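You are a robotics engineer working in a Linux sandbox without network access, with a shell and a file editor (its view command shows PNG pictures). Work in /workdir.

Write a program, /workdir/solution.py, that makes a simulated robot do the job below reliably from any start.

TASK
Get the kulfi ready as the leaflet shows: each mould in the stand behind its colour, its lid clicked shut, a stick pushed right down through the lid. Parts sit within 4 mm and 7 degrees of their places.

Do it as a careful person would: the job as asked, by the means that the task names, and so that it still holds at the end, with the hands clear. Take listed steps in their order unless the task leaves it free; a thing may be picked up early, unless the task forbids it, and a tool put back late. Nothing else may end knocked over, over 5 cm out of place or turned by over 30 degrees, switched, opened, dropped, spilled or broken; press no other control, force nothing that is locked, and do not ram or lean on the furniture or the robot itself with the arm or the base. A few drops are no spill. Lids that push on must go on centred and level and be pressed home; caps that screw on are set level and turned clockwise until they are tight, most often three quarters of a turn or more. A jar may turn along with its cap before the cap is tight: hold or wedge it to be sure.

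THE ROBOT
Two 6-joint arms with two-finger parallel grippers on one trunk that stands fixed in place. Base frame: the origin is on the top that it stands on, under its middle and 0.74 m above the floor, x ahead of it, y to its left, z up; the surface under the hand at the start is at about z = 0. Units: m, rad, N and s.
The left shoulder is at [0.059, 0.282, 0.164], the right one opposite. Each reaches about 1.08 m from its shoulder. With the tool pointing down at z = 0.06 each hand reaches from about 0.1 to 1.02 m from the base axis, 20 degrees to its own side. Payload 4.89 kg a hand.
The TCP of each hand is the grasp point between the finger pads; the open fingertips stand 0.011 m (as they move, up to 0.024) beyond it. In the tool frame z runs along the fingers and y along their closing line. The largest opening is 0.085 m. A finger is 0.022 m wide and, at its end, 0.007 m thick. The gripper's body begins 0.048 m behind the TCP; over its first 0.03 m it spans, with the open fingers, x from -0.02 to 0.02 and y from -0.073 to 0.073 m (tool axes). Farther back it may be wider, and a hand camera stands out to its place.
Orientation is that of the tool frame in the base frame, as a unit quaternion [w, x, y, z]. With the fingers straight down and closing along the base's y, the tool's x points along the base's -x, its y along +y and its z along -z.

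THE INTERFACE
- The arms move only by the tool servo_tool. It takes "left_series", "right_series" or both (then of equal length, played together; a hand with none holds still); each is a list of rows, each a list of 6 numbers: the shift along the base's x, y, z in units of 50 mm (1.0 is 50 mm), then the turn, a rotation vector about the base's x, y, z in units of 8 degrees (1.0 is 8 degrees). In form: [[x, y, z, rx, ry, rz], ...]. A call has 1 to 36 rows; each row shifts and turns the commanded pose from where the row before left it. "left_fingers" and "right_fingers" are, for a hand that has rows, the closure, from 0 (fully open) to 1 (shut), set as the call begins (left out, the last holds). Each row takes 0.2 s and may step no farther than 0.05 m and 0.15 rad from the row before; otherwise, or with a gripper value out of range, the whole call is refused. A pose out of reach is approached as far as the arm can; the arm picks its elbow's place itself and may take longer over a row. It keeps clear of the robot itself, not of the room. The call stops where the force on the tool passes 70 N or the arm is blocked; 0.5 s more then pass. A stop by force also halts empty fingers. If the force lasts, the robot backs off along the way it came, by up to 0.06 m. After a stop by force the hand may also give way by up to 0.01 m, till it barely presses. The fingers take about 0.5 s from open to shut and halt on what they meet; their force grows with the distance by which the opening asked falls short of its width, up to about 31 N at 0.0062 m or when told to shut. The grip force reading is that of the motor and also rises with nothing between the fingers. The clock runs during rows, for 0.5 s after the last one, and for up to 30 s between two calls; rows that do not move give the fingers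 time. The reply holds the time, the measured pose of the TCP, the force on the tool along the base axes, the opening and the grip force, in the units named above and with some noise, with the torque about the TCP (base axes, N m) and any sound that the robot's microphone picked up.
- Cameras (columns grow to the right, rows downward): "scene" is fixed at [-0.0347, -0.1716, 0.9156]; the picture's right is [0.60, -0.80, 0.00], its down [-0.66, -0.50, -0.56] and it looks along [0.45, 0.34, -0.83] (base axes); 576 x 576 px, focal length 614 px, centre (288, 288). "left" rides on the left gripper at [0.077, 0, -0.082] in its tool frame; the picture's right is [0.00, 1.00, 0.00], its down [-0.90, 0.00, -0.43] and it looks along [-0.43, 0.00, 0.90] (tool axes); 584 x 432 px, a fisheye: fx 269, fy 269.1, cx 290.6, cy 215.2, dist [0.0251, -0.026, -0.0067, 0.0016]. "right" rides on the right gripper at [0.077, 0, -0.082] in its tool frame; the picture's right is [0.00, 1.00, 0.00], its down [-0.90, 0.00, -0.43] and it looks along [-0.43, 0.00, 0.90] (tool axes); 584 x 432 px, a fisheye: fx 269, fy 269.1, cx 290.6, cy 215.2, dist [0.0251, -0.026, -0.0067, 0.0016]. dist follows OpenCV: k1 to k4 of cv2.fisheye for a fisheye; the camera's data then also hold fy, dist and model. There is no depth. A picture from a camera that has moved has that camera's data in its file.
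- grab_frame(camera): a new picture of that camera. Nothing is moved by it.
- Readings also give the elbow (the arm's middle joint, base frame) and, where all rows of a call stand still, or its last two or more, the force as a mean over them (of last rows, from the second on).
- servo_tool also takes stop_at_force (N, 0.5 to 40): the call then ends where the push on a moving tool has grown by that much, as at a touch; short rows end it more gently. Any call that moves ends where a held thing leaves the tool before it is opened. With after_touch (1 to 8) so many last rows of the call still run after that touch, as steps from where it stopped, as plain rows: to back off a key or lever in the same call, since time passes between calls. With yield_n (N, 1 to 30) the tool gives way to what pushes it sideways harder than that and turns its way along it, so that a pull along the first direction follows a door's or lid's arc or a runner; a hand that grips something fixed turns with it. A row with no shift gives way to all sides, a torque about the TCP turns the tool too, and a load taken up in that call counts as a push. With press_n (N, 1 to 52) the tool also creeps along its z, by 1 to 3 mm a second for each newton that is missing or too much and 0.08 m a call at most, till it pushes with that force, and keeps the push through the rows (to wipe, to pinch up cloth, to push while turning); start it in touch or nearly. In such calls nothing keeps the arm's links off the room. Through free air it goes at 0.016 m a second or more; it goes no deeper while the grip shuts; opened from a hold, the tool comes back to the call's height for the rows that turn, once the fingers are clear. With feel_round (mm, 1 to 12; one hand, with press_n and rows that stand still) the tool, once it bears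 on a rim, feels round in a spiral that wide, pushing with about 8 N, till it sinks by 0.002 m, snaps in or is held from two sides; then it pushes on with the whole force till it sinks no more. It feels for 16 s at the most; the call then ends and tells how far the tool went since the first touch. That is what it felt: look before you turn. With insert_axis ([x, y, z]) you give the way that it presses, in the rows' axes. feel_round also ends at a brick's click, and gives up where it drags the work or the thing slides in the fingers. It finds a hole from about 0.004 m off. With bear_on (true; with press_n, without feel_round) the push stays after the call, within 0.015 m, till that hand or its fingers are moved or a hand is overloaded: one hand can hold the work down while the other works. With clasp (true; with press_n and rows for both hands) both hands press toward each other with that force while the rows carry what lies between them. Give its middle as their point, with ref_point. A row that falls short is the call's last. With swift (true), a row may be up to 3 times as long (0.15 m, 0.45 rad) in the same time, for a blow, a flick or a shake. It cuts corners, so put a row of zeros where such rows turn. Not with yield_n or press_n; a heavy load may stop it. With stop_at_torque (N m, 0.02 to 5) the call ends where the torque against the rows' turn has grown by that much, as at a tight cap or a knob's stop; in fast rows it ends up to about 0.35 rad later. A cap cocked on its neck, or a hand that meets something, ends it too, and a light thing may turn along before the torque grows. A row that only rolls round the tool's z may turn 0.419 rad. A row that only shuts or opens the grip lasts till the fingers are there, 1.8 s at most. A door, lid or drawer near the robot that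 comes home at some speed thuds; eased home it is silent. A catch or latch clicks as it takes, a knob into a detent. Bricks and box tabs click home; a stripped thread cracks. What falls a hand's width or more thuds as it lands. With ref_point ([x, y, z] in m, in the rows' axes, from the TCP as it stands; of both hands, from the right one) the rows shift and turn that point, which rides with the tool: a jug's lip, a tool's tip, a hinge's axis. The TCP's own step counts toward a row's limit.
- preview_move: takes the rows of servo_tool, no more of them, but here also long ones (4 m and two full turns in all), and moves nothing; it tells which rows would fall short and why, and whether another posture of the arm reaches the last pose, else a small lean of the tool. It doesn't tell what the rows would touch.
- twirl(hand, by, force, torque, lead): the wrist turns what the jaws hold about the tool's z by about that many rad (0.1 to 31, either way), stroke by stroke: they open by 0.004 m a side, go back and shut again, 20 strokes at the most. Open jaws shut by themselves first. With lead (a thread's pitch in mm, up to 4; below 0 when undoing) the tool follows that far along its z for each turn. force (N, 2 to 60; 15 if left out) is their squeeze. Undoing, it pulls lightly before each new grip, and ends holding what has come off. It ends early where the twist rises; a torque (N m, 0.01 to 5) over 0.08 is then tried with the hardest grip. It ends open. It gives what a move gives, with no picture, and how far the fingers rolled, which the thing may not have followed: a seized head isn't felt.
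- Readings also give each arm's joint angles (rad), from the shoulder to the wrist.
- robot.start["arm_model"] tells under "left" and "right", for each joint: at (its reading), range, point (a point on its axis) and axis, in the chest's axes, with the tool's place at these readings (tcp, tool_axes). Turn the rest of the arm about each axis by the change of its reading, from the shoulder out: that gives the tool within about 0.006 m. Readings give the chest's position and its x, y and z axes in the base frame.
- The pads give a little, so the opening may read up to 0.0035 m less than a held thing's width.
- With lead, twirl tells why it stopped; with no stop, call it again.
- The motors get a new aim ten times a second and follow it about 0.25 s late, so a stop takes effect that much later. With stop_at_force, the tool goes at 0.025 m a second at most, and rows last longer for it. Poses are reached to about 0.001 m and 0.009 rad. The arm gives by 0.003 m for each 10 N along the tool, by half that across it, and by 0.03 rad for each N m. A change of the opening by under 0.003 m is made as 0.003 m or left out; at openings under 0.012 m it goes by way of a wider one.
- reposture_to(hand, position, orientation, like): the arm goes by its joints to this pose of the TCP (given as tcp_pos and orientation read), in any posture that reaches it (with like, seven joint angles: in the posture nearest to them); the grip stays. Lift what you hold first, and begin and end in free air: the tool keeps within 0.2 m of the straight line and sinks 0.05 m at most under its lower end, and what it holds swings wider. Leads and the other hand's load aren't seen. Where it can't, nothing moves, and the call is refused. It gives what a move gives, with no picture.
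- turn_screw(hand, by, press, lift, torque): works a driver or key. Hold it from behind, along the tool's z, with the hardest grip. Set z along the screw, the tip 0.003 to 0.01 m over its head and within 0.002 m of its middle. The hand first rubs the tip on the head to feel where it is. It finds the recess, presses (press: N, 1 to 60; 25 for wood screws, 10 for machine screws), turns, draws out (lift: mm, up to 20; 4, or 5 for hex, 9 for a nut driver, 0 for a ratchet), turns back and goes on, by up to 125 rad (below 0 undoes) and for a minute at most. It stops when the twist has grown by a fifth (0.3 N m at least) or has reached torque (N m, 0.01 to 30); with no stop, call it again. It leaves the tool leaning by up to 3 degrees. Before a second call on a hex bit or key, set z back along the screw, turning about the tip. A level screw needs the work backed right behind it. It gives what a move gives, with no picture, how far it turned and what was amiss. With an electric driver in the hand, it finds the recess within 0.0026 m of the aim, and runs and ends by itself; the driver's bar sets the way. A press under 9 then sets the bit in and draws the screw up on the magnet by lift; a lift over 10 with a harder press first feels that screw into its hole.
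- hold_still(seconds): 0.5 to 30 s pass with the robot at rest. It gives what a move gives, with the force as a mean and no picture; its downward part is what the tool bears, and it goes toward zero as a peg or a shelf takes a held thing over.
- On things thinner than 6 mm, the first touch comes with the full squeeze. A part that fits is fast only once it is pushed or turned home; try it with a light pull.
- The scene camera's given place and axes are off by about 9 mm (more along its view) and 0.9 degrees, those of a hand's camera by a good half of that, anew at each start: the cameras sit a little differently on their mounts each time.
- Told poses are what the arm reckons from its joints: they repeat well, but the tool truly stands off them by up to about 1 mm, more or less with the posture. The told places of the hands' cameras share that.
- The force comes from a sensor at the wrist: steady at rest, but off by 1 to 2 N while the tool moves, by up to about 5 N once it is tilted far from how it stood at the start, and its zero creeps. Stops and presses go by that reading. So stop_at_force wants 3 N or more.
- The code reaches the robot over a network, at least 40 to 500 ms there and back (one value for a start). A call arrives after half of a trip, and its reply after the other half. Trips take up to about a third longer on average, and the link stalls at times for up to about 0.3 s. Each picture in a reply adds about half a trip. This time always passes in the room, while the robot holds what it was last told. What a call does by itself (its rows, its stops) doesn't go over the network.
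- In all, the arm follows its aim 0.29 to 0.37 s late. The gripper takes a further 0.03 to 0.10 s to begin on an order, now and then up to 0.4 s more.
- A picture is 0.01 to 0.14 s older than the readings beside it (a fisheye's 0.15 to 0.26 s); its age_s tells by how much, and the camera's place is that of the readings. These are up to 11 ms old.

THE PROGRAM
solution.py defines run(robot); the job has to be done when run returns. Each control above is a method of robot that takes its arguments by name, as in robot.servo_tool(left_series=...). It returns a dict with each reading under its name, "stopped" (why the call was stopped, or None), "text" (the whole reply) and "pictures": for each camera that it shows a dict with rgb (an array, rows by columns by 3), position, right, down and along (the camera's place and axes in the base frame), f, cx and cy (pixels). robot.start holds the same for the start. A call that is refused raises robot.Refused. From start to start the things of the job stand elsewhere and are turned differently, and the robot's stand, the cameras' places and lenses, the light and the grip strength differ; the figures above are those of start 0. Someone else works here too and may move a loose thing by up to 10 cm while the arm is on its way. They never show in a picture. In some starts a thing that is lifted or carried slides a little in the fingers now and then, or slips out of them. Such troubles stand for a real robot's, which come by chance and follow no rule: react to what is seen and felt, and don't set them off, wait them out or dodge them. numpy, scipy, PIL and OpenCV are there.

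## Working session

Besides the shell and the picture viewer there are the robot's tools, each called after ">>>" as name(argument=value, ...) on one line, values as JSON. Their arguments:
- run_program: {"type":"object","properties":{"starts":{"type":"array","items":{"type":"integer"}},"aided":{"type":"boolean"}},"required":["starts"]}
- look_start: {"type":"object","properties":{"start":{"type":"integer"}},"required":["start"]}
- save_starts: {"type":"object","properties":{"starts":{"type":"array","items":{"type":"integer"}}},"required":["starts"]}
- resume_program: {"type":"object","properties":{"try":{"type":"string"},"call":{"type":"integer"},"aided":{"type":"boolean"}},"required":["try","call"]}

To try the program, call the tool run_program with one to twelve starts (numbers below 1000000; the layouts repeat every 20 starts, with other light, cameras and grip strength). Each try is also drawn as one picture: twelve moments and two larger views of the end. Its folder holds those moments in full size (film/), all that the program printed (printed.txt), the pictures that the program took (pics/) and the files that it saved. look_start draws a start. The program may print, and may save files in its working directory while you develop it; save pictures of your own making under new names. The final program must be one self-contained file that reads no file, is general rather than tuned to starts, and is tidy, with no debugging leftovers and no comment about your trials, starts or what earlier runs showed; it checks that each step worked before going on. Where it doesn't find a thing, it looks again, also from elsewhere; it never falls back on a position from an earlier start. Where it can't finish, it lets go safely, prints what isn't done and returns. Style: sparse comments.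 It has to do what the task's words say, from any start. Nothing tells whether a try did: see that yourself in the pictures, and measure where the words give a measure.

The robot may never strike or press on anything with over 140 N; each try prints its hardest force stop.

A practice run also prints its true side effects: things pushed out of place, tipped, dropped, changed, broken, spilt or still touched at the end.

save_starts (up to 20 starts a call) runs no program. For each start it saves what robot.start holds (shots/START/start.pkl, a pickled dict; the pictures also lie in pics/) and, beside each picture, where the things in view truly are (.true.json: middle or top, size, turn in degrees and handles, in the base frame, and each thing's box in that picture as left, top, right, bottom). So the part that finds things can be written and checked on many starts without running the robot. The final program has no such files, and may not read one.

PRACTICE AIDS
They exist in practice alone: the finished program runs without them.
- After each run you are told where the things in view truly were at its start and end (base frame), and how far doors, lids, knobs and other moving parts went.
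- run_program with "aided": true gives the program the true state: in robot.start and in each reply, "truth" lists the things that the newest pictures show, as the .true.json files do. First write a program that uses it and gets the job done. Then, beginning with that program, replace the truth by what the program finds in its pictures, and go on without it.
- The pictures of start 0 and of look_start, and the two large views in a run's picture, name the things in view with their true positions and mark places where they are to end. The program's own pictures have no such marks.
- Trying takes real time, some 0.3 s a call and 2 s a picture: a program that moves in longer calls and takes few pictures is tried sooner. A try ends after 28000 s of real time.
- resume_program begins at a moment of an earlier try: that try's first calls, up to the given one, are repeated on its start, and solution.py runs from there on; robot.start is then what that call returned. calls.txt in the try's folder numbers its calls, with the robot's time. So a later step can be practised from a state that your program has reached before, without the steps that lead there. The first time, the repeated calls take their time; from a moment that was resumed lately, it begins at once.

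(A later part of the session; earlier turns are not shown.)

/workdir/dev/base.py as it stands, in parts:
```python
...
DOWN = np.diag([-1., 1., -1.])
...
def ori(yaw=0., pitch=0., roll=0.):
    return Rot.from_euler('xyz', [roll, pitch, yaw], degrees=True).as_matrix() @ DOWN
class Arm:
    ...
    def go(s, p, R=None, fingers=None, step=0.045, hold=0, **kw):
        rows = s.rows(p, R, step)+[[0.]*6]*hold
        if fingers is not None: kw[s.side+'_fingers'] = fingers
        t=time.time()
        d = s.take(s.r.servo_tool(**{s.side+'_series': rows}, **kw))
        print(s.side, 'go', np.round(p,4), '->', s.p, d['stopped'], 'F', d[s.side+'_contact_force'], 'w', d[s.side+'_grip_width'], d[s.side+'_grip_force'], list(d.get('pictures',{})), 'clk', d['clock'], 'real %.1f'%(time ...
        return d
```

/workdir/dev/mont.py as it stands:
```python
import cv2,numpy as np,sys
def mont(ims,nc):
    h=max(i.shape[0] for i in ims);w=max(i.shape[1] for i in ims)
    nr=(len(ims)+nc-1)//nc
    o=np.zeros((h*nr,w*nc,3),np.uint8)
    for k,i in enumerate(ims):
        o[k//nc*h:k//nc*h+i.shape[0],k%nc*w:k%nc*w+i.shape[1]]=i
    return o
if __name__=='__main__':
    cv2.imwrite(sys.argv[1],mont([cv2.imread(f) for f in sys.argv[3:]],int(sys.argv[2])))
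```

View /workdir/runs/002_start0/film.png

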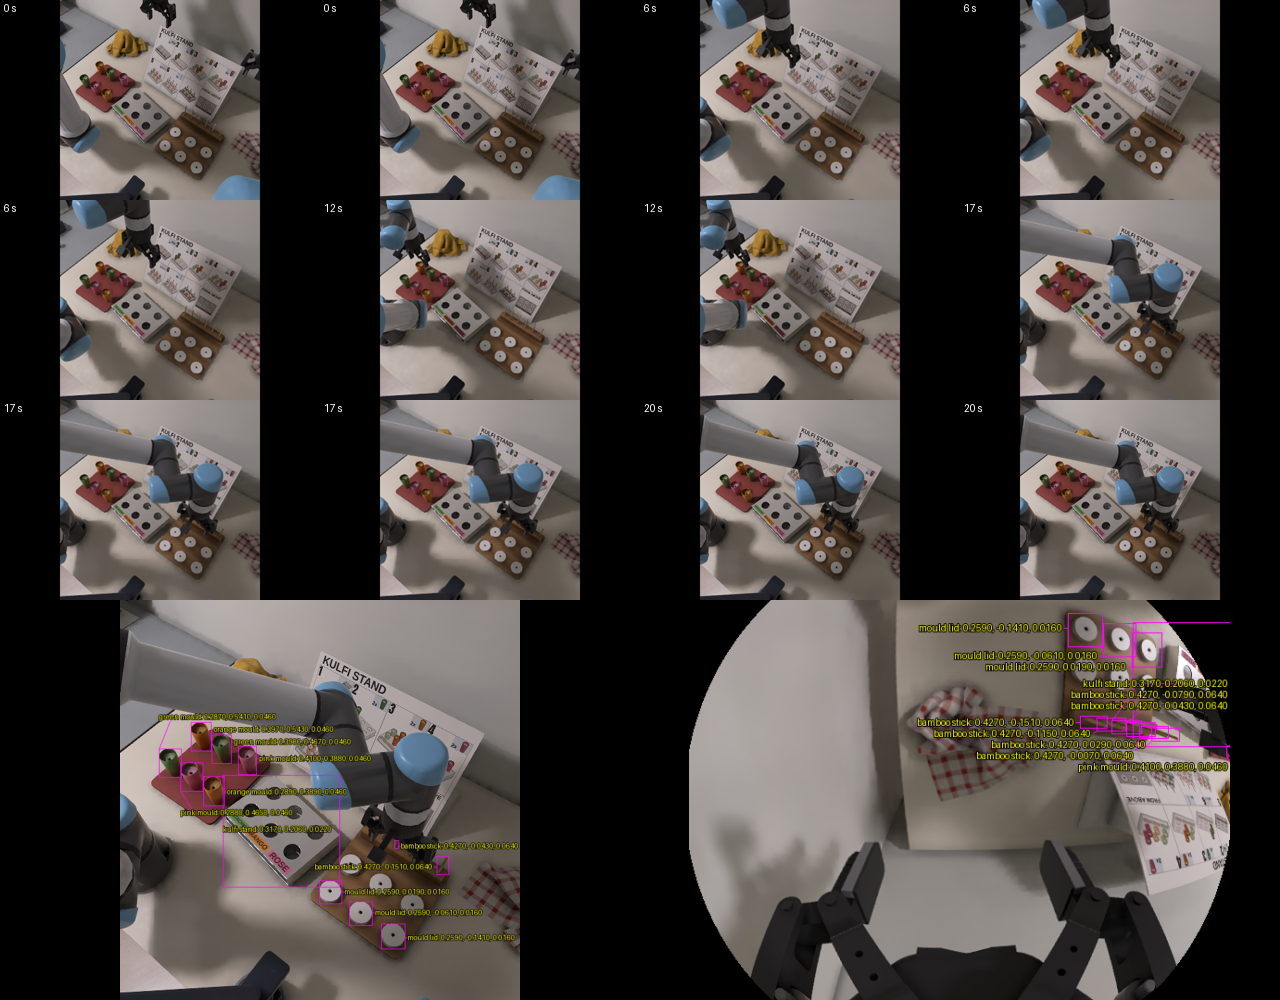

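```bash
cd /workdir; python3 dev/mont.py dev/m1.png 3 runs/002_start0/pics/0{06,08,10,14,16,20,22,24}_left.png
```

```text
(no output)
```

View /workdir/dev/m1.png

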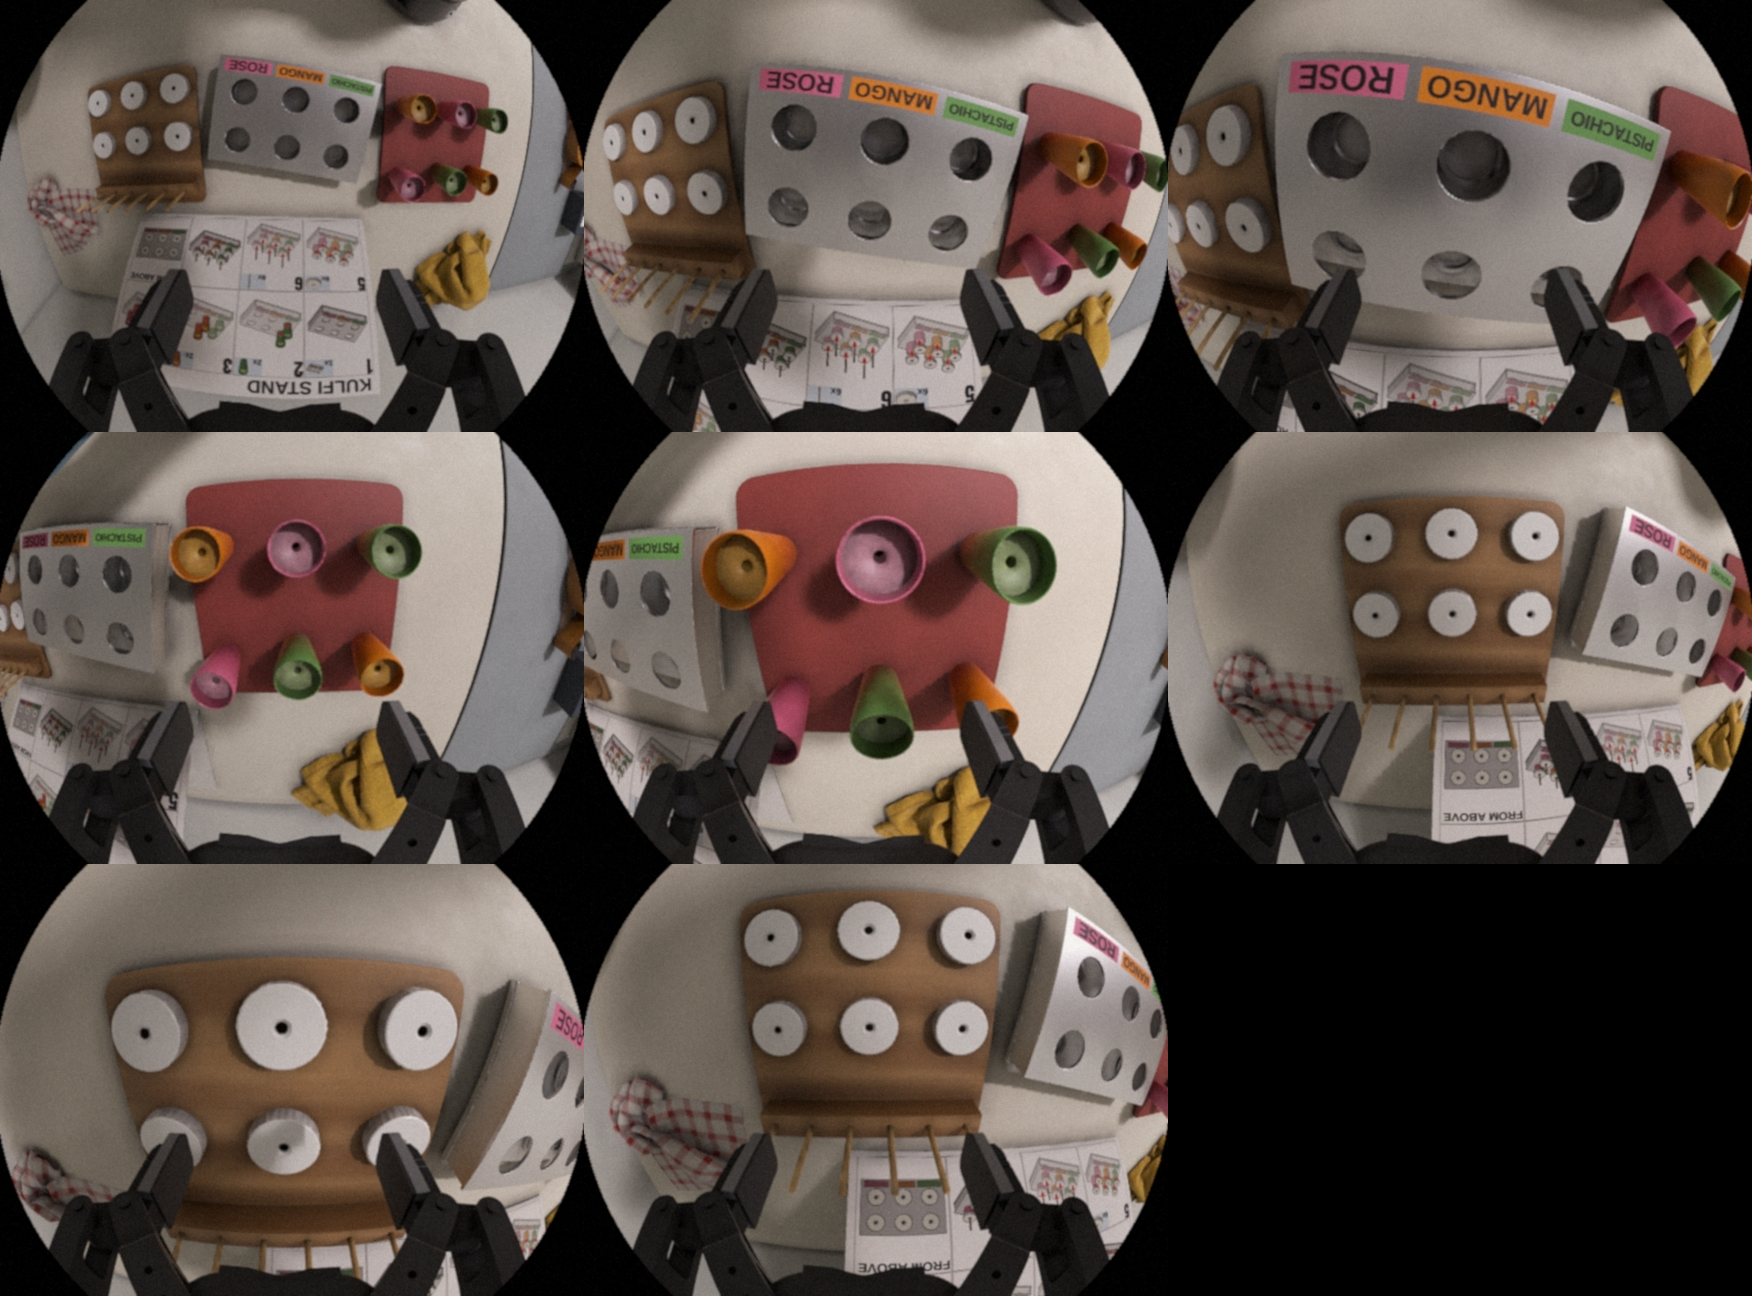

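```bash
cd /workdir; cat > dev/t1.py <<'E'
import pickle,numpy as np,cv2
np.set_printoptions(precision=6,suppress=True)
log=pickle.load(open('runs/002_start0/log.pkl','rb'))
print({k:v for k,v in log[0]['pictures']['left'].items() if k!='rgb'})
print(log[0]['taken'])
d=pickle.load(open('shots/0/start.pkl','rb'))
def ray(p,uv):
    R=np.array([p['right'],p['down'],p['along']]).T
    if 'dist' in p:
        K=np.array([[p['f'],0,p['cx']],[0,p['fy'],p['cy']],[0,0,1]])
        x=cv2.fisheye.undistortPoints(np.array([[uv]],float),K,np.array(p['dist']))[0,0]
    else: x=(np.array(uv)-[p['cx'],p['cy']])/p['f']
    v=R@np.r_[x,1]; return np.array(p['position']),v/np.linalg.norm(v)
def tri(*rs):
    A=sum(np.eye(3)-np.outer(v,v) for o,v in rs);b=sum((np.eye(3)-np.outer(v,v))@o for o,v in rs)
    return np.linalg.solve(A,b)
S=d['pictures']['scene'];L=d['pictures']['left'];H=log[0]['pictures']['left']
print('TL',tri(ray(S,(290,74)),ray(L,(342,291)),ray(H,(381,395))))
print('TR',tri(ray(S,(525,193)),ray(L,(12,256))))
print('BL',tri(ray(S,(242,230)),ray(L,(325,96)),ray(H,(366,219))))
print('BR',tri(ray(S,(433,351)),ray(H,(143,213))))
E
python3 dev/t1.py
```

```text
{'position': array([0.2836, 0.1997, 0.441 ]), 'right': array([-0.0007,  1.    ,  0.001 ]), 'down': array([0.9016, 0.0002, 0.4326]), 'along': array([ 0.4326,  0.0012, -0.9016]), 'f': 269.0, 'cx': 290.6, 'cy': 215.2, 'fy': 269.1, 'dist': array([ 0.0251, -0.026 , -0.0067,  0.0016]), 'model': 'fisheye', 'age_s': 0.23}

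TL [0.636101 0.325683 0.281771]
TR [ 0.636286 -0.081884  0.273394]
BL [0.497125 0.336465 0.018896]
BR [ 0.479519 -0.076294  0.030837]
```

```bash
cd /workdir; cat dev/base.py > solution.py; cat >> solution.py <<'E'
def run(robot):
    T=robot.start['truth']
    L=Arm(robot,'left'); R=Arm(robot,'right')
    log=[]
    def shot():
        d=robot.grab_frame(camera='left'); d['tcp']=L.p; d['R']=L.R; log.append(d); return d
    R.go([R.p[0],R.p[1],0.42]); R.go([0.40,-0.27,0.62])
    L.go([L.p[0],L.p[1],0.38])
    L.go([0.33,0.15,0.36],hold=2); d=shot()
    T=d['truth']+T
    lids=np.array([t['centre'] for t in T if t['name']=='mould lid'][:3]); c=lids.mean(0)+[0.035,0,0]; c[2]=0
    st=np.array([t['centre'] for t in T if t['name']=='kulfi stand'][0]); st[2]=0
    for dx,dy,z,yaw,pitch,roll in [(0.02,0,0.25,0,0,0),(0,0,0.16,0,0,0),(0,0,0.16,-80,0,0),(0,0,0.16,-150,0,0),(0,0,0.16,-40,0,0),(0,0,0.16,40,0,0),(0,0,0.16,100,0,0),(0,0,0.16,0,0,0),(0,0,0.16,0,20,0),(0,0,0.16,0,-20,0),(0,0,0.16,0,0,20),(0,0,0.16,0,0,-20),
         (-0.03,0,0.07,0,0,0),(-0.03,0.06,0.07,0,0,0),(-0.03,-0.06,0.07,0,0,0),(-0.03,0,0.07,-70,0,0),(-0.03,0,0.07,70,0,0),(0,0,0.2,0,0,0)]:
        L.go(c+[dx,dy,z],ori(yaw,pitch,roll),hold=2); shot()
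    for dx,dy,z,yaw,pitch,roll in [(0.03,0,0.2,0,0,0),(0.03,0,0.12,0,0,0),(0.0,0,0.14,-70,0,0),(0.0,0,0.14,70,0,0),(0.03,0,0.2,0,0,0)]:
        L.go(st+[dx,dy,z],ori(yaw,pitch,roll),hold=2); shot()
    pickle.dump(log,open('log.pkl','wb'))
    L.go([0.36,0.42,0.2],ori(0))
    if st[0]<0.25:
      for yaw in (0,45,-45,90,-90,160,-160):
        for pitch in (0,15,30,45):
          for tilt in ('y',):
            s=''
            for x in (0.26,0.24,0.22,0.20,0.18,0.16):
                Rr=Rot.from_euler('z',yaw,degrees=True).as_matrix()@Rot.from_euler('y',pitch*(1 if abs(yaw)<91 else -1),degrees=True).as_matrix()@DOWN
                rows=L.rows([0.36,0.42,0.2],Rr,step=1,turn=1.6)
                rows+=[[0,0,-0.08/0.05,0,0,0],[(x-0.36)/0.05,0,0,0,0,0],[0,0,-0.04/0.05,0,0,0]]
                r=robot.preview_move(left_series=rows)
                s+=' %.2f:%s'%(x,'X' if 'short' in r['text'] and 'would fall' in r['text'] else 'ok')
                last=r['text']
            print(yaw,pitch,s,last[:200])
E
```

```text
(no output)
```

>>> run_program(starts=[0,3,13], aided=true)

```text
start 0: the program ran to its end; ended at 73 s after 52 calls; force stops 0; side effects: none; picture: runs/003_start0/film.png
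truly, at the start (base frame, m): kulfi stand middle [0.317, 0.206, 0.022], turned -100.0 degrees; green mould middle [0.398, 0.467, 0.046], turned -89.0 degrees; bamboo stick middle [0.427, 0.029, 0.064], turned -90.0 degrees; green mould middle [0.287, 0.541, 0.046], turned -89.0 degrees; bamboo stick middle [0.427, -0.007, 0.064], turned -90.0 degrees; orange mould middle [0.289, 0.389, 0.046], turned -89.0 degrees; bamboo stick middle [0.427, -0.043, 0.064], turned -90.0 degrees; orange mould middle [0.397, 0.543, 0.046], turned -89.0 degrees; bamboo stick middle [0.427, -0.079, 0.064], turned -90.0 degrees; pink mould middle [0.288, 0.465, 0.046], turned -89.0 degrees; bamboo stick middle [0.427, -0.115, 0.064], turned -90.0 degrees; pink mould middle [0.41, 0.388, 0.046], turned 38.0 degrees; bamboo stick middle [0.427, -0.151, 0.064], turned -90.0 degrees; mould lid middle [0.259, 0.019, 0.016], turned 90.0 degrees; mould lid middle [0.259, -0.061, 0.016], turned 90.0 degrees; mould lid middle [0.259, -0.141, 0.016], turned 90.0 degrees
truly, at the end (base frame, m): kulfi stand middle [0.317, 0.206, 0.022], turned -100.0 degrees; green mould middle [0.398, 0.467, 0.046], turned -89.0 degrees; bamboo stick middle [0.427, 0.029, 0.064], turned -90.0 degrees; green mould middle [0.287, 0.541, 0.046], turned -89.0 degrees; bamboo stick middle [0.427, -0.007, 0.064], turned -90.0 degrees; orange mould middle [0.289, 0.389, 0.046], turned -89.0 degrees; bamboo stick middle [0.427, -0.043, 0.064], turned -90.0 degrees; orange mould middle [0.397, 0.543, 0.046], turned -89.0 degrees; bamboo stick middle [0.427, -0.079, 0.064], turned -90.0 degrees; pink mould middle [0.288, 0.465, 0.046], turned -89.0 degrees; bamboo stick middle [0.427, -0.115, 0.064], turned -90.0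 degrees; pink mould middle [0.41, 0.388, 0.046], turned 38.0 degrees; bamboo stick middle [0.427, -0.151, 0.064], turned -90.0 degrees; mould lid middle [0.259, 0.019, 0.016], turned 90.0 degrees; mould lid middle [0.259, -0.061, 0.016], turned 90.0 degrees; mould lid middle [0.259, -0.141, 0.016], turned 90.0 degrees
-0.9, 0.3] w 0.0852 0.0 [] clk 13.8 real 2.2
left go [ 0.294 -0.061  0.16 ] -> [ 0.2939 -0.0608  0.16  ] None F [-0.3, -0.8, 0.1] w 0.0852 0.0 [] clk 16.9 real 2.1
left go [ 0.294 -0.061  0.16 ] -> [ 0.2938 -0.0607  0.1604] None F [-0.1, -0.3, 0.2] w 0.0852 0.0 [] clk 20.9 real 2.8
left go [ 0.294 -0.061  0.16 ] -> [ 0.2937 -0.0608  0.16  ] None F [0.4, -0.3, -0.1] w 0.0852 0.0 [] clk 24.3 real 2.3
left go [ 0.294 -0.061  0.16 ] -> [ 0.2938 -0.0608  0.1597] None F [0.5, -1.0, -0.3] w 0.0852 0.0 [] clk 27.1 real 1.9
left go [ 0.294 -0.061  0.16 ] -> [ 0.2937 -0.0609  0.1601] None F [0.4, -0.6, 0.3] w 0.0852 0.0 [] clk 31.0 real 2.5
left go [ 0.294 -0.061  0.16 ] -> [ 0.2945 -0.0609  0.161 ] None F [0.0, 0.3, -0.6] w 0.0852 0.0 [] clk 32.8 real 1.2
left go [ 0.294 -0.061  0.16 ] -> [ 0.2936 -0.0602  0.1592] None F [-0.7, -0.9, 1.3] w 0.0852 0.0 [] clk 35.2 real 1.7
left go [ 0.294 -0.061  0.16 ] -> [ 0.2942 -0.061   0.1603] None F [-0.9, -1.2, -0.9] w 0.0852 0.1 [] clk 37.2 real 1.3
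left go [ 0.294 -0.061  0.16 ] -> [ 0.2937 -0.0612  0.159 ] None F [0.5, 0.3, 1.2] w 0.0852 0.1 [] clk 39.5 real 1.5
left go [ 0.264 -0.061  0.07 ] -> [ 0.2643 -0.0611  0.0703] None F [-0.3, -0.9, 0.7] w 0.0852 0.1 [] clk 41.3 real 1.2
left go [ 0.264 -0.001  0.07 ] -> [ 0.2642 -0.0012  0.0702] None F [-0.3, -0.5, -0.1] w 0.0852 0.2 [] clk 42.9 real 1.2
left go [ 0.264 -0.121  0.07 ] -> [ 0.2637 -0.1209  0.0691] None F [-0.2, -0.9, 0.4] w 0.0852 0.0 [] clk 44.7 real 1.4
left go [ 0.264 -0.061  0.07 ] -> [ 0.2637 -0.0608  0.0707] None F [0.0, -0.7, -0.2] w 0.0852 0.0 [] clk 47.8 real 2.1
left go [ 0.264 -0.061  0.07 ] -> [ 0.264  -0.0606  0.0703] None F [-0.2, -0.5, 0.1] w 0.0852 0.0 [] clk 52.6 real 3.3
left go [ 0.294 -0.061  0.2  ] -> [ 0.2936 -0.06    0.2008] None F [-0.4, 0.0, 0.2] w 0.0852 0.1 [] clk 55.6 real 2.2
left go [0.347 0.206 0.2  ] -> [0.3463 0.2055 0.1993] None F [0.0, -0.6, 0.6] w 0.0852 0.1 [] clk 58.3 real 1.8
left go [0.347 0.206 0.12 ] -> [0.3473 0.2061 0.1206] None F [-0.3, -0.5, 0.8] w 0.0852 0.1 [] clk 59.9 real 1.1
left go [0.317 0.206 0.14 ] -> [0.3166 0.2062 0.1402] None F [0.5, -0.7, 0.0] w 0.0852 0.0 [] clk 62.9 real 2.2
left go [0.317 0.206 0.14 ] -> [0.3169 0.2063 0.1399] None F [-0.5, -0.5, 0.3] w 0.0852 0.1 [] clk 67.7 real 3.3
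left go [0.347 0.206 0.2  ] -> [0.3469 0.2062 0.2001] None F [-0.3, -0.5, 0.5] w 0.0852 0.1 [] clk 70.8 real 2.1
left go [0.36 0.42 0.2 ] -> [0.3591 0.42   0.2002] None F [-0.9, -1.0, 0.7] w 0.0852 0.0 [] clk 72.6 real 1.2

start 3: the program ran to its end; ended at 85 s after 220 calls; force stops 0; side effects: none; picture: runs/003_start3/film.png
truly, at the start (base frame, m): kulfi stand middle [0.223, 0.162, 0.022], turned -93.0 degrees; green mould middle [0.312, 0.435, 0.046], turned -89.0 degrees; bamboo stick middle [0.327, -0.021, 0.064], turned -90.0 degrees; green mould middle [0.201, 0.51, 0.046], turned -89.0 degrees; bamboo stick middle [0.327, -0.057, 0.064], turned -90.0 degrees; orange mould middle [0.203, 0.358, 0.046], turned -89.0 degrees; bamboo stick middle [0.327, -0.093, 0.064], turned -90.0 degrees; orange mould middle [0.311, 0.511, 0.046], turned -89.0 degrees; bamboo stick middle [0.327, -0.129, 0.064], turned -90.0 degrees; pink mould middle [0.202, 0.434, 0.046], turned -89.0 degrees; bamboo stick middle [0.327, -0.165, 0.064], turned -90.0 degrees; pink mould middle [0.313, 0.359, 0.046], turned -89.0 degrees; bamboo stick middle [0.327, -0.201, 0.064], turned -90.0 degrees; mould lid middle [0.159, -0.031, 0.016], turned 90.0 degrees; mould lid middle [0.159, -0.111, 0.016], turned 90.0 degrees; mould lid middle [0.159, -0.191, 0.016], turned 90.0 degrees
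truly, at the end (base frame, m): kulfi stand middle [0.223, 0.162, 0.022], turned -93.0 degrees; green mould middle [0.312, 0.435, 0.046], turned -89.0 degrees; bamboo stick middle [0.327, -0.021, 0.064], turned -90.0 degrees; green mould middle [0.201, 0.51, 0.046], turned -89.0 degrees; bamboo stick middle [0.327, -0.057, 0.064], turned -90.0 degrees; orange mould middle [0.203, 0.358, 0.046], turned -89.0 degrees; bamboo stick middle [0.327, -0.093, 0.064], turned -90.0 degrees; orange mould middle [0.311, 0.511, 0.046], turned -89.0 degrees; bamboo stick middle [0.327, -0.129, 0.064], turned -90.0 degrees; pink mould middle [0.202, 0.434, 0.046], turned -89.0 degrees; bamboo stick middle [0.327, -0.165, 0.064], turned -90.0 degrees; pink mould middle [0.313, 0.359, 0.046], turned -89.0 degrees; bamboo stick middle [0.327, -0.201, 0.064], turned -90.0 degrees; mould lid middle [0.159, -0.031, 0.016], turned 90.0 degrees; mould lid middle [0.159, -0.111, 0.016], turned 90.0 degrees; mould lid middle [0.159, -0.191, 0.016], turned 90.0 degrees
24:X 0.22:X 0.20:X 0.18:X 0.16:X left hand would fall short: row 3, 4 (row 3: the arm would meet the robot's body; short by 0.062 m and 0.0 rad; no clear posture reaches the last pose from here)
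-90 30  0.26:ok 0.24:X 0.22:X 0.20:X 0.18:X 0.16:X left hand would fall short: row 4, 5 (row 4: the arm would meet the robot's body; short by 0.058 m and 0.0 rad; no clear posture reaches the last pose from here)
-90 45  0.26:ok 0.24:ok 0.22:X 0.20:X 0.18:X 0.16:X left hand would fall short: row 4, 5 (row 4: the arm would meet the robot's body; short by 0.056 m and 0.0 rad; no clear posture reaches the last pose from here)
160 0  0.26:X 0.24:X 0.22:X 0.20:X 0.18:X 0.16:X left hand would fall short: row 4, 5 (row 4: the arm would meet the robot's body; short by 0.106 m and 0.0 rad; no clear posture reaches the last pose from here)
160 15  0.26:ok 0.24:ok 0.22:X 0.20:X 0.18:X 0.16:X left hand would fall short: row 4, 5 (row 4: the arm would meet the robot's body; short by 0.07 m and 0.0 rad; no clear posture reaches the last pose from here)
160 30  0.26:ok 0.24:ok 0.22:ok 0.20:ok 0.18:X 0.16:X left hand would fall short: row 4, 5 (row 4: the arm would meet the robot's body; short by 0.039 m and 0.0 rad; no clear posture reaches the last pose from here)
160 45  0.26:ok 0.24:ok 0.22:ok 0.20:ok 0.18:ok 0.16:X left hand would fall short: row 4, 5 (row 4: the arm would meet the robot's body; short by 0.014 m and 0.0 rad; no clear posture reaches the last pose from here; it does with the tool turned by [-0.05
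-160 0  0.26:X 0.24:X 0.22:X 0.20:X 0.18:X 0.16:X left hand would fall short: row 2, 3, 4, 5 (row 2: joint 6 at its end (1 is at the shoulder); short by 0.002 m and 0.175 rad; no clear posture reaches the last pose from here)
-160 15  0.26:X 0.24:X 0.22:X 0.20:X 0.18:X 0.16:X left hand would fall short: row 2, 3, 4, 5 (row 2: joint 6 at its end (1 is at the shoulder); short by 0.002 m and 0.175 rad; no clear posture reaches the last pose from here; it does with the tool tu
-160 30  0.26:X 0.24:X 0.22:X 0.20:X 0.18:X 0.16:X left hand would fall short: row 2, 3, 4, 5 (row 2: joint 6 at its end (1 is at the shoulder); short by 0.002 m and 0.175 rad; no clear posture reaches the last pose from here; it does with the tool tu
-160 45  0.26:X 0.24:X 0.22:X 0.20:X 0.18:X 0.16:X left hand would fall short: row 2, 3, 4, 5 (row 2: joint 6 at its end (1 is at the shoulder); short by 0.002 m and 0.157 rad; no clear posture reaches the last pose from here; it does with the tool tu

start 13: the program ran to its end; ended at 98 s after 52 calls; force stops 0; side effects: none; picture: runs/003_start13/film.png
truly, at the start (base frame, m): kulfi stand middle [0.333, 0.06, 0.022], turned -96.0 degrees; green mould middle [0.401, 0.325, 0.046], turned -91.0 degrees; bamboo stick middle [0.427, -0.121, 0.064], turned -90.0 degrees; green mould middle [0.293, 0.403, 0.046], turned -91.0 degrees; bamboo stick middle [0.427, -0.157, 0.064], turned -90.0 degrees; orange mould middle [0.29, 0.251, 0.046], turned -91.0 degrees; bamboo stick middle [0.427, -0.193, 0.064], turned -90.0 degrees; orange mould middle [0.403, 0.401, 0.046], turned -91.0 degrees; bamboo stick middle [0.427, -0.229, 0.064], turned -90.0 degrees; pink mould middle [0.298, 0.317, 0.046], turned -105.0 degrees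; bamboo stick middle [0.427, -0.265, 0.064], turned -90.0 degrees; pink mould middle [0.4, 0.249, 0.046], turned -91.0 degrees; bamboo stick middle [0.427, -0.301, 0.064], turned -90.0 degrees; mould lid middle [0.259, -0.131, 0.016], turned 90.0 degrees; mould lid middle [0.259, -0.211, 0.016], turned 90.0 degrees; mould lid middle [0.259, -0.291, 0.016], turned 90.0 degrees
truly, at the end (base frame, m): kulfi stand middle [0.333, 0.06, 0.022], turned -96.0 degrees; green mould middle [0.401, 0.325, 0.046], turned -91.0 degrees; bamboo stick middle [0.427, -0.121, 0.064], turned -90.0 degrees; green mould middle [0.293, 0.403, 0.046], turned -91.0 degrees; bamboo stick middle [0.427, -0.157, 0.064], turned -90.0 degrees; orange mould middle [0.29, 0.251, 0.046], turned -91.0 degrees; bamboo stick middle [0.427, -0.193, 0.064], turned -90.0 degrees; orange mould middle [0.403, 0.401, 0.046], turned -91.0 degrees; bamboo stick middle [0.427, -0.229, 0.064], turned -90.0 degrees; pink mould middle [0.298, 0.317, 0.046], turned -105.0 degrees; bamboo stick middle [0.427, -0.265, 0.064], turned -90.0 degrees; pink mould middle [0.4, 0.249, 0.046], turned -91.0 degrees; bamboo stick middle [0.427, -0.301, 0.064], turned -90.0 degrees; mould lid middle [0.259, -0.131, 0.016], turned 90.0 degrees; mould lid middle [0.259, -0.211, 0.016], turned 90.0 degrees; mould lid middle [0.259, -0.291, 0.016], turned 90.0 degrees
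 0.2, 0.4] w 0.0851 0.0 [] clk 18.9 real 2.5
left go [ 0.294 -0.211  0.16 ] -> [ 0.294  -0.211   0.1603] None F [-0.1, -0.3, 0.0] w 0.0851 0.1 [] clk 22.9 real 2.5
left go [ 0.294 -0.211  0.16 ] -> [ 0.294  -0.2111  0.1606] None F [0.1, -0.1, 0.0] w 0.0851 0.1 [] clk 27.9 real 3.2
left go [ 0.294 -0.211  0.16 ] -> [ 0.2939 -0.2112  0.1593] None F [0.1, 0.0, 0.1] w 0.0851 0.0 [] clk 32.2 real 2.8
left go [ 0.294 -0.211  0.16 ] -> [ 0.2947 -0.2109  0.1601] None F [0.1, 0.1, 0.0] w 0.0851 0.0 [] clk 36.0 real 2.3
left go [ 0.294 -0.211  0.16 ] -> [ 0.2934 -0.2108  0.1608] None F [0.2, -0.1, 0.1] w 0.0851 0.0 [] clk 40.7 real 3.1
left go [ 0.294 -0.211  0.16 ] -> [ 0.2936 -0.2111  0.1599] None F [-0.7, 0.3, -0.5] w 0.0851 0.0 [] clk 43.4 real 1.8
left go [ 0.294 -0.211  0.16 ] -> [ 0.2944 -0.2115  0.16  ] None F [-0.1, -0.8, 0.5] w 0.0851 0.2 [] clk 46.8 real 2.1
left go [ 0.294 -0.211  0.16 ] -> [ 0.2939 -0.2108  0.1591] None F [-0.4, -0.1, 0.5] w 0.0851 0.2 [] clk 49.8 real 1.7
left go [ 0.294 -0.211  0.16 ] -> [ 0.2938 -0.2108  0.1605] None F [0.0, -0.5, -0.7] w 0.0851 0.0 [] clk 53.0 real 2.0
left go [ 0.264 -0.211  0.07 ] -> [ 0.2645 -0.2109  0.0702] None F [-0.1, -0.6, 0.1] w 0.0851 0.0 [] clk 55.7 real 1.7
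left go [ 0.264 -0.151  0.07 ] -> [ 0.2635 -0.1513  0.0694] None F [0.1, -0.3, -0.1] w 0.0851 0.0 [] clk 58.3 real 1.5
left go [ 0.264 -0.271  0.07 ] -> [ 0.2638 -0.271   0.0705] None F [-0.1, -0.3, -0.2] w 0.0851 0.1 [] clk 61.0 real 1.7
left go [ 0.264 -0.211  0.07 ] -> [ 0.2642 -0.2109  0.0703] None F [-0.2, -0.2, -0.2] w 0.0851 0.1 [] clk 65.0 real 2.6
left go [ 0.264 -0.211  0.07 ] -> [ 0.2643 -0.2111  0.07  ] None F [-0.2, -0.2, 0.3] w 0.0851 0.1 [] clk 70.8 real 4.1
left go [ 0.294 -0.211  0.2  ] -> [ 0.2939 -0.2107  0.1989] None F [-0.1, 0.1, -0.2] w 0.0851 0.0 [] clk 74.8 real 2.6
left go [0.363 0.06  0.2  ] -> [0.3634 0.0602 0.2   ] None F [-0.2, 0.0, -0.1] w 0.0851 0.1 [] clk 78.4 real 2.2
left go [0.363 0.06  0.12 ] -> [0.3627 0.0601 0.1205] None F [-0.1, -0.1, 0.4] w 0.0851 0.0 [] clk 81.1 real 1.5
left go [0.333 0.06  0.14 ] -> [0.3332 0.0592 0.1403] None F [0.0, 0.2, -0.1] w 0.0851 0.0 [] clk 85.1 real 2.4
left go [0.333 0.06  0.14 ] -> [0.3332 0.0593 0.1403] None F [0.2, -0.2, -0.2] w 0.0851 0.1 [] clk 90.8 real 3.8
left go [0.363 0.06  0.2  ] -> [0.3627 0.0611 0.1993] None F [-0.2, -0.3, 0.0] w 0.0851 0.0 [] clk 94.7 real 2.4
left go [0.36 0.42 0.2 ] -> [0.3598 0.4194 0.2004] None F [-0.1, -0.7, 0.0] w 0.0851 0.1 [] clk 98.1 real 2.2
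```

```bash
cd /workdir; grep -h -v " None F" runs/003_start{0,13}/printed.txt | cut -c1-250; grep -v " None F" runs/003_start3/printed.txt | cut -c1-62;  python3 dev/mont.py dev/m1.png 3 $(ls runs/003_start3/pics/*_left.png | sed -n '2p;4p;6p;9p;15p;18p;21p;22p;23p')
```

```text
0 0  0.26:ok 0.24:X 0.22:X 0.20:X 0.18:X 0.16:X left hand woul
0 15  0.26:ok 0.24:ok 0.22:X 0.20:X 0.18:X 0.16:X left hand wo
0 30  0.26:ok 0.24:ok 0.22:ok 0.20:ok 0.18:X 0.16:X left hand 
0 45  0.26:ok 0.24:ok 0.22:ok 0.20:ok 0.18:ok 0.16:X left hand
45 0  0.26:X 0.24:X 0.22:X 0.20:X 0.18:X 0.16:X left hand woul
45 15  0.26:ok 0.24:X 0.22:X 0.20:X 0.18:X 0.16:X left hand wo
45 30  0.26:ok 0.24:ok 0.22:X 0.20:X 0.18:X 0.16:X left hand w
45 45  0.26:ok 0.24:ok 0.22:ok 0.20:X 0.18:X 0.16:X left hand 
-45 0  0.26:X 0.24:X 0.22:X 0.20:X 0.18:X 0.16:X left hand wou
-45 15  0.26:ok 0.24:ok 0.22:X 0.20:X 0.18:X 0.16:X left hand 
-45 30  0.26:ok 0.24:ok 0.22:ok 0.20:ok 0.18:X 0.16:X left han
-45 45  0.26:ok 0.24:ok 0.22:ok 0.20:ok 0.18:X 0.16:X left han
90 0  0.26:ok 0.24:X 0.22:X 0.20:X 0.18:X 0.16:X left hand wou
90 15  0.26:X 0.24:X 0.22:X 0.20:X 0.18:X 0.16:X left hand wou
90 30  0.26:X 0.24:X 0.22:X 0.20:X 0.18:X 0.16:X left hand wou
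90 45  0.26:X 0.24:X 0.22:X 0.20:X 0.18:X 0.16:X left hand wou
-90 0  0.26:ok 0.24:X 0.22:X 0.20:X 0.18:X 0.16:X left hand wo
-90 15  0.26:ok 0.24:X 0.22:X 0.20:X 0.18:X 0.16:X left hand w
-90 30  0.26:ok 0.24:X 0.22:X 0.20:X 0.18:X 0.16:X left hand w
-90 45  0.26:ok 0.24:ok 0.22:X 0.20:X 0.18:X 0.16:X left hand 
160 0  0.26:X 0.24:X 0.22:X 0.20:X 0.18:X 0.16:X left hand wou
160 15  0.26:ok 0.24:ok 0.22:X 0.20:X 0.18:X 0.16:X left hand 
160 30  0.26:ok 0.24:ok 0.22:ok 0.20:ok 0.18:X 0.16:X left han
160 45  0.26:ok 0.24:ok 0.22:ok 0.20:ok 0.18:ok 0.16:X left ha
-160 0  0.26:X 0.24:X 0.22:X 0.20:X 0.18:X 0.16:X left hand wo
-160 15  0.26:X 0.24:X 0.22:X 0.20:X 0.18:X 0.16:X left hand w
-160 30  0.26:X 0.24:X 0.22:X 0.20:X 0.18:X 0.16:X left hand w
-160 45  0.26:X 0.24:X 0.22:X 0.20:X 0.18:X 0.16:X left hand w
```

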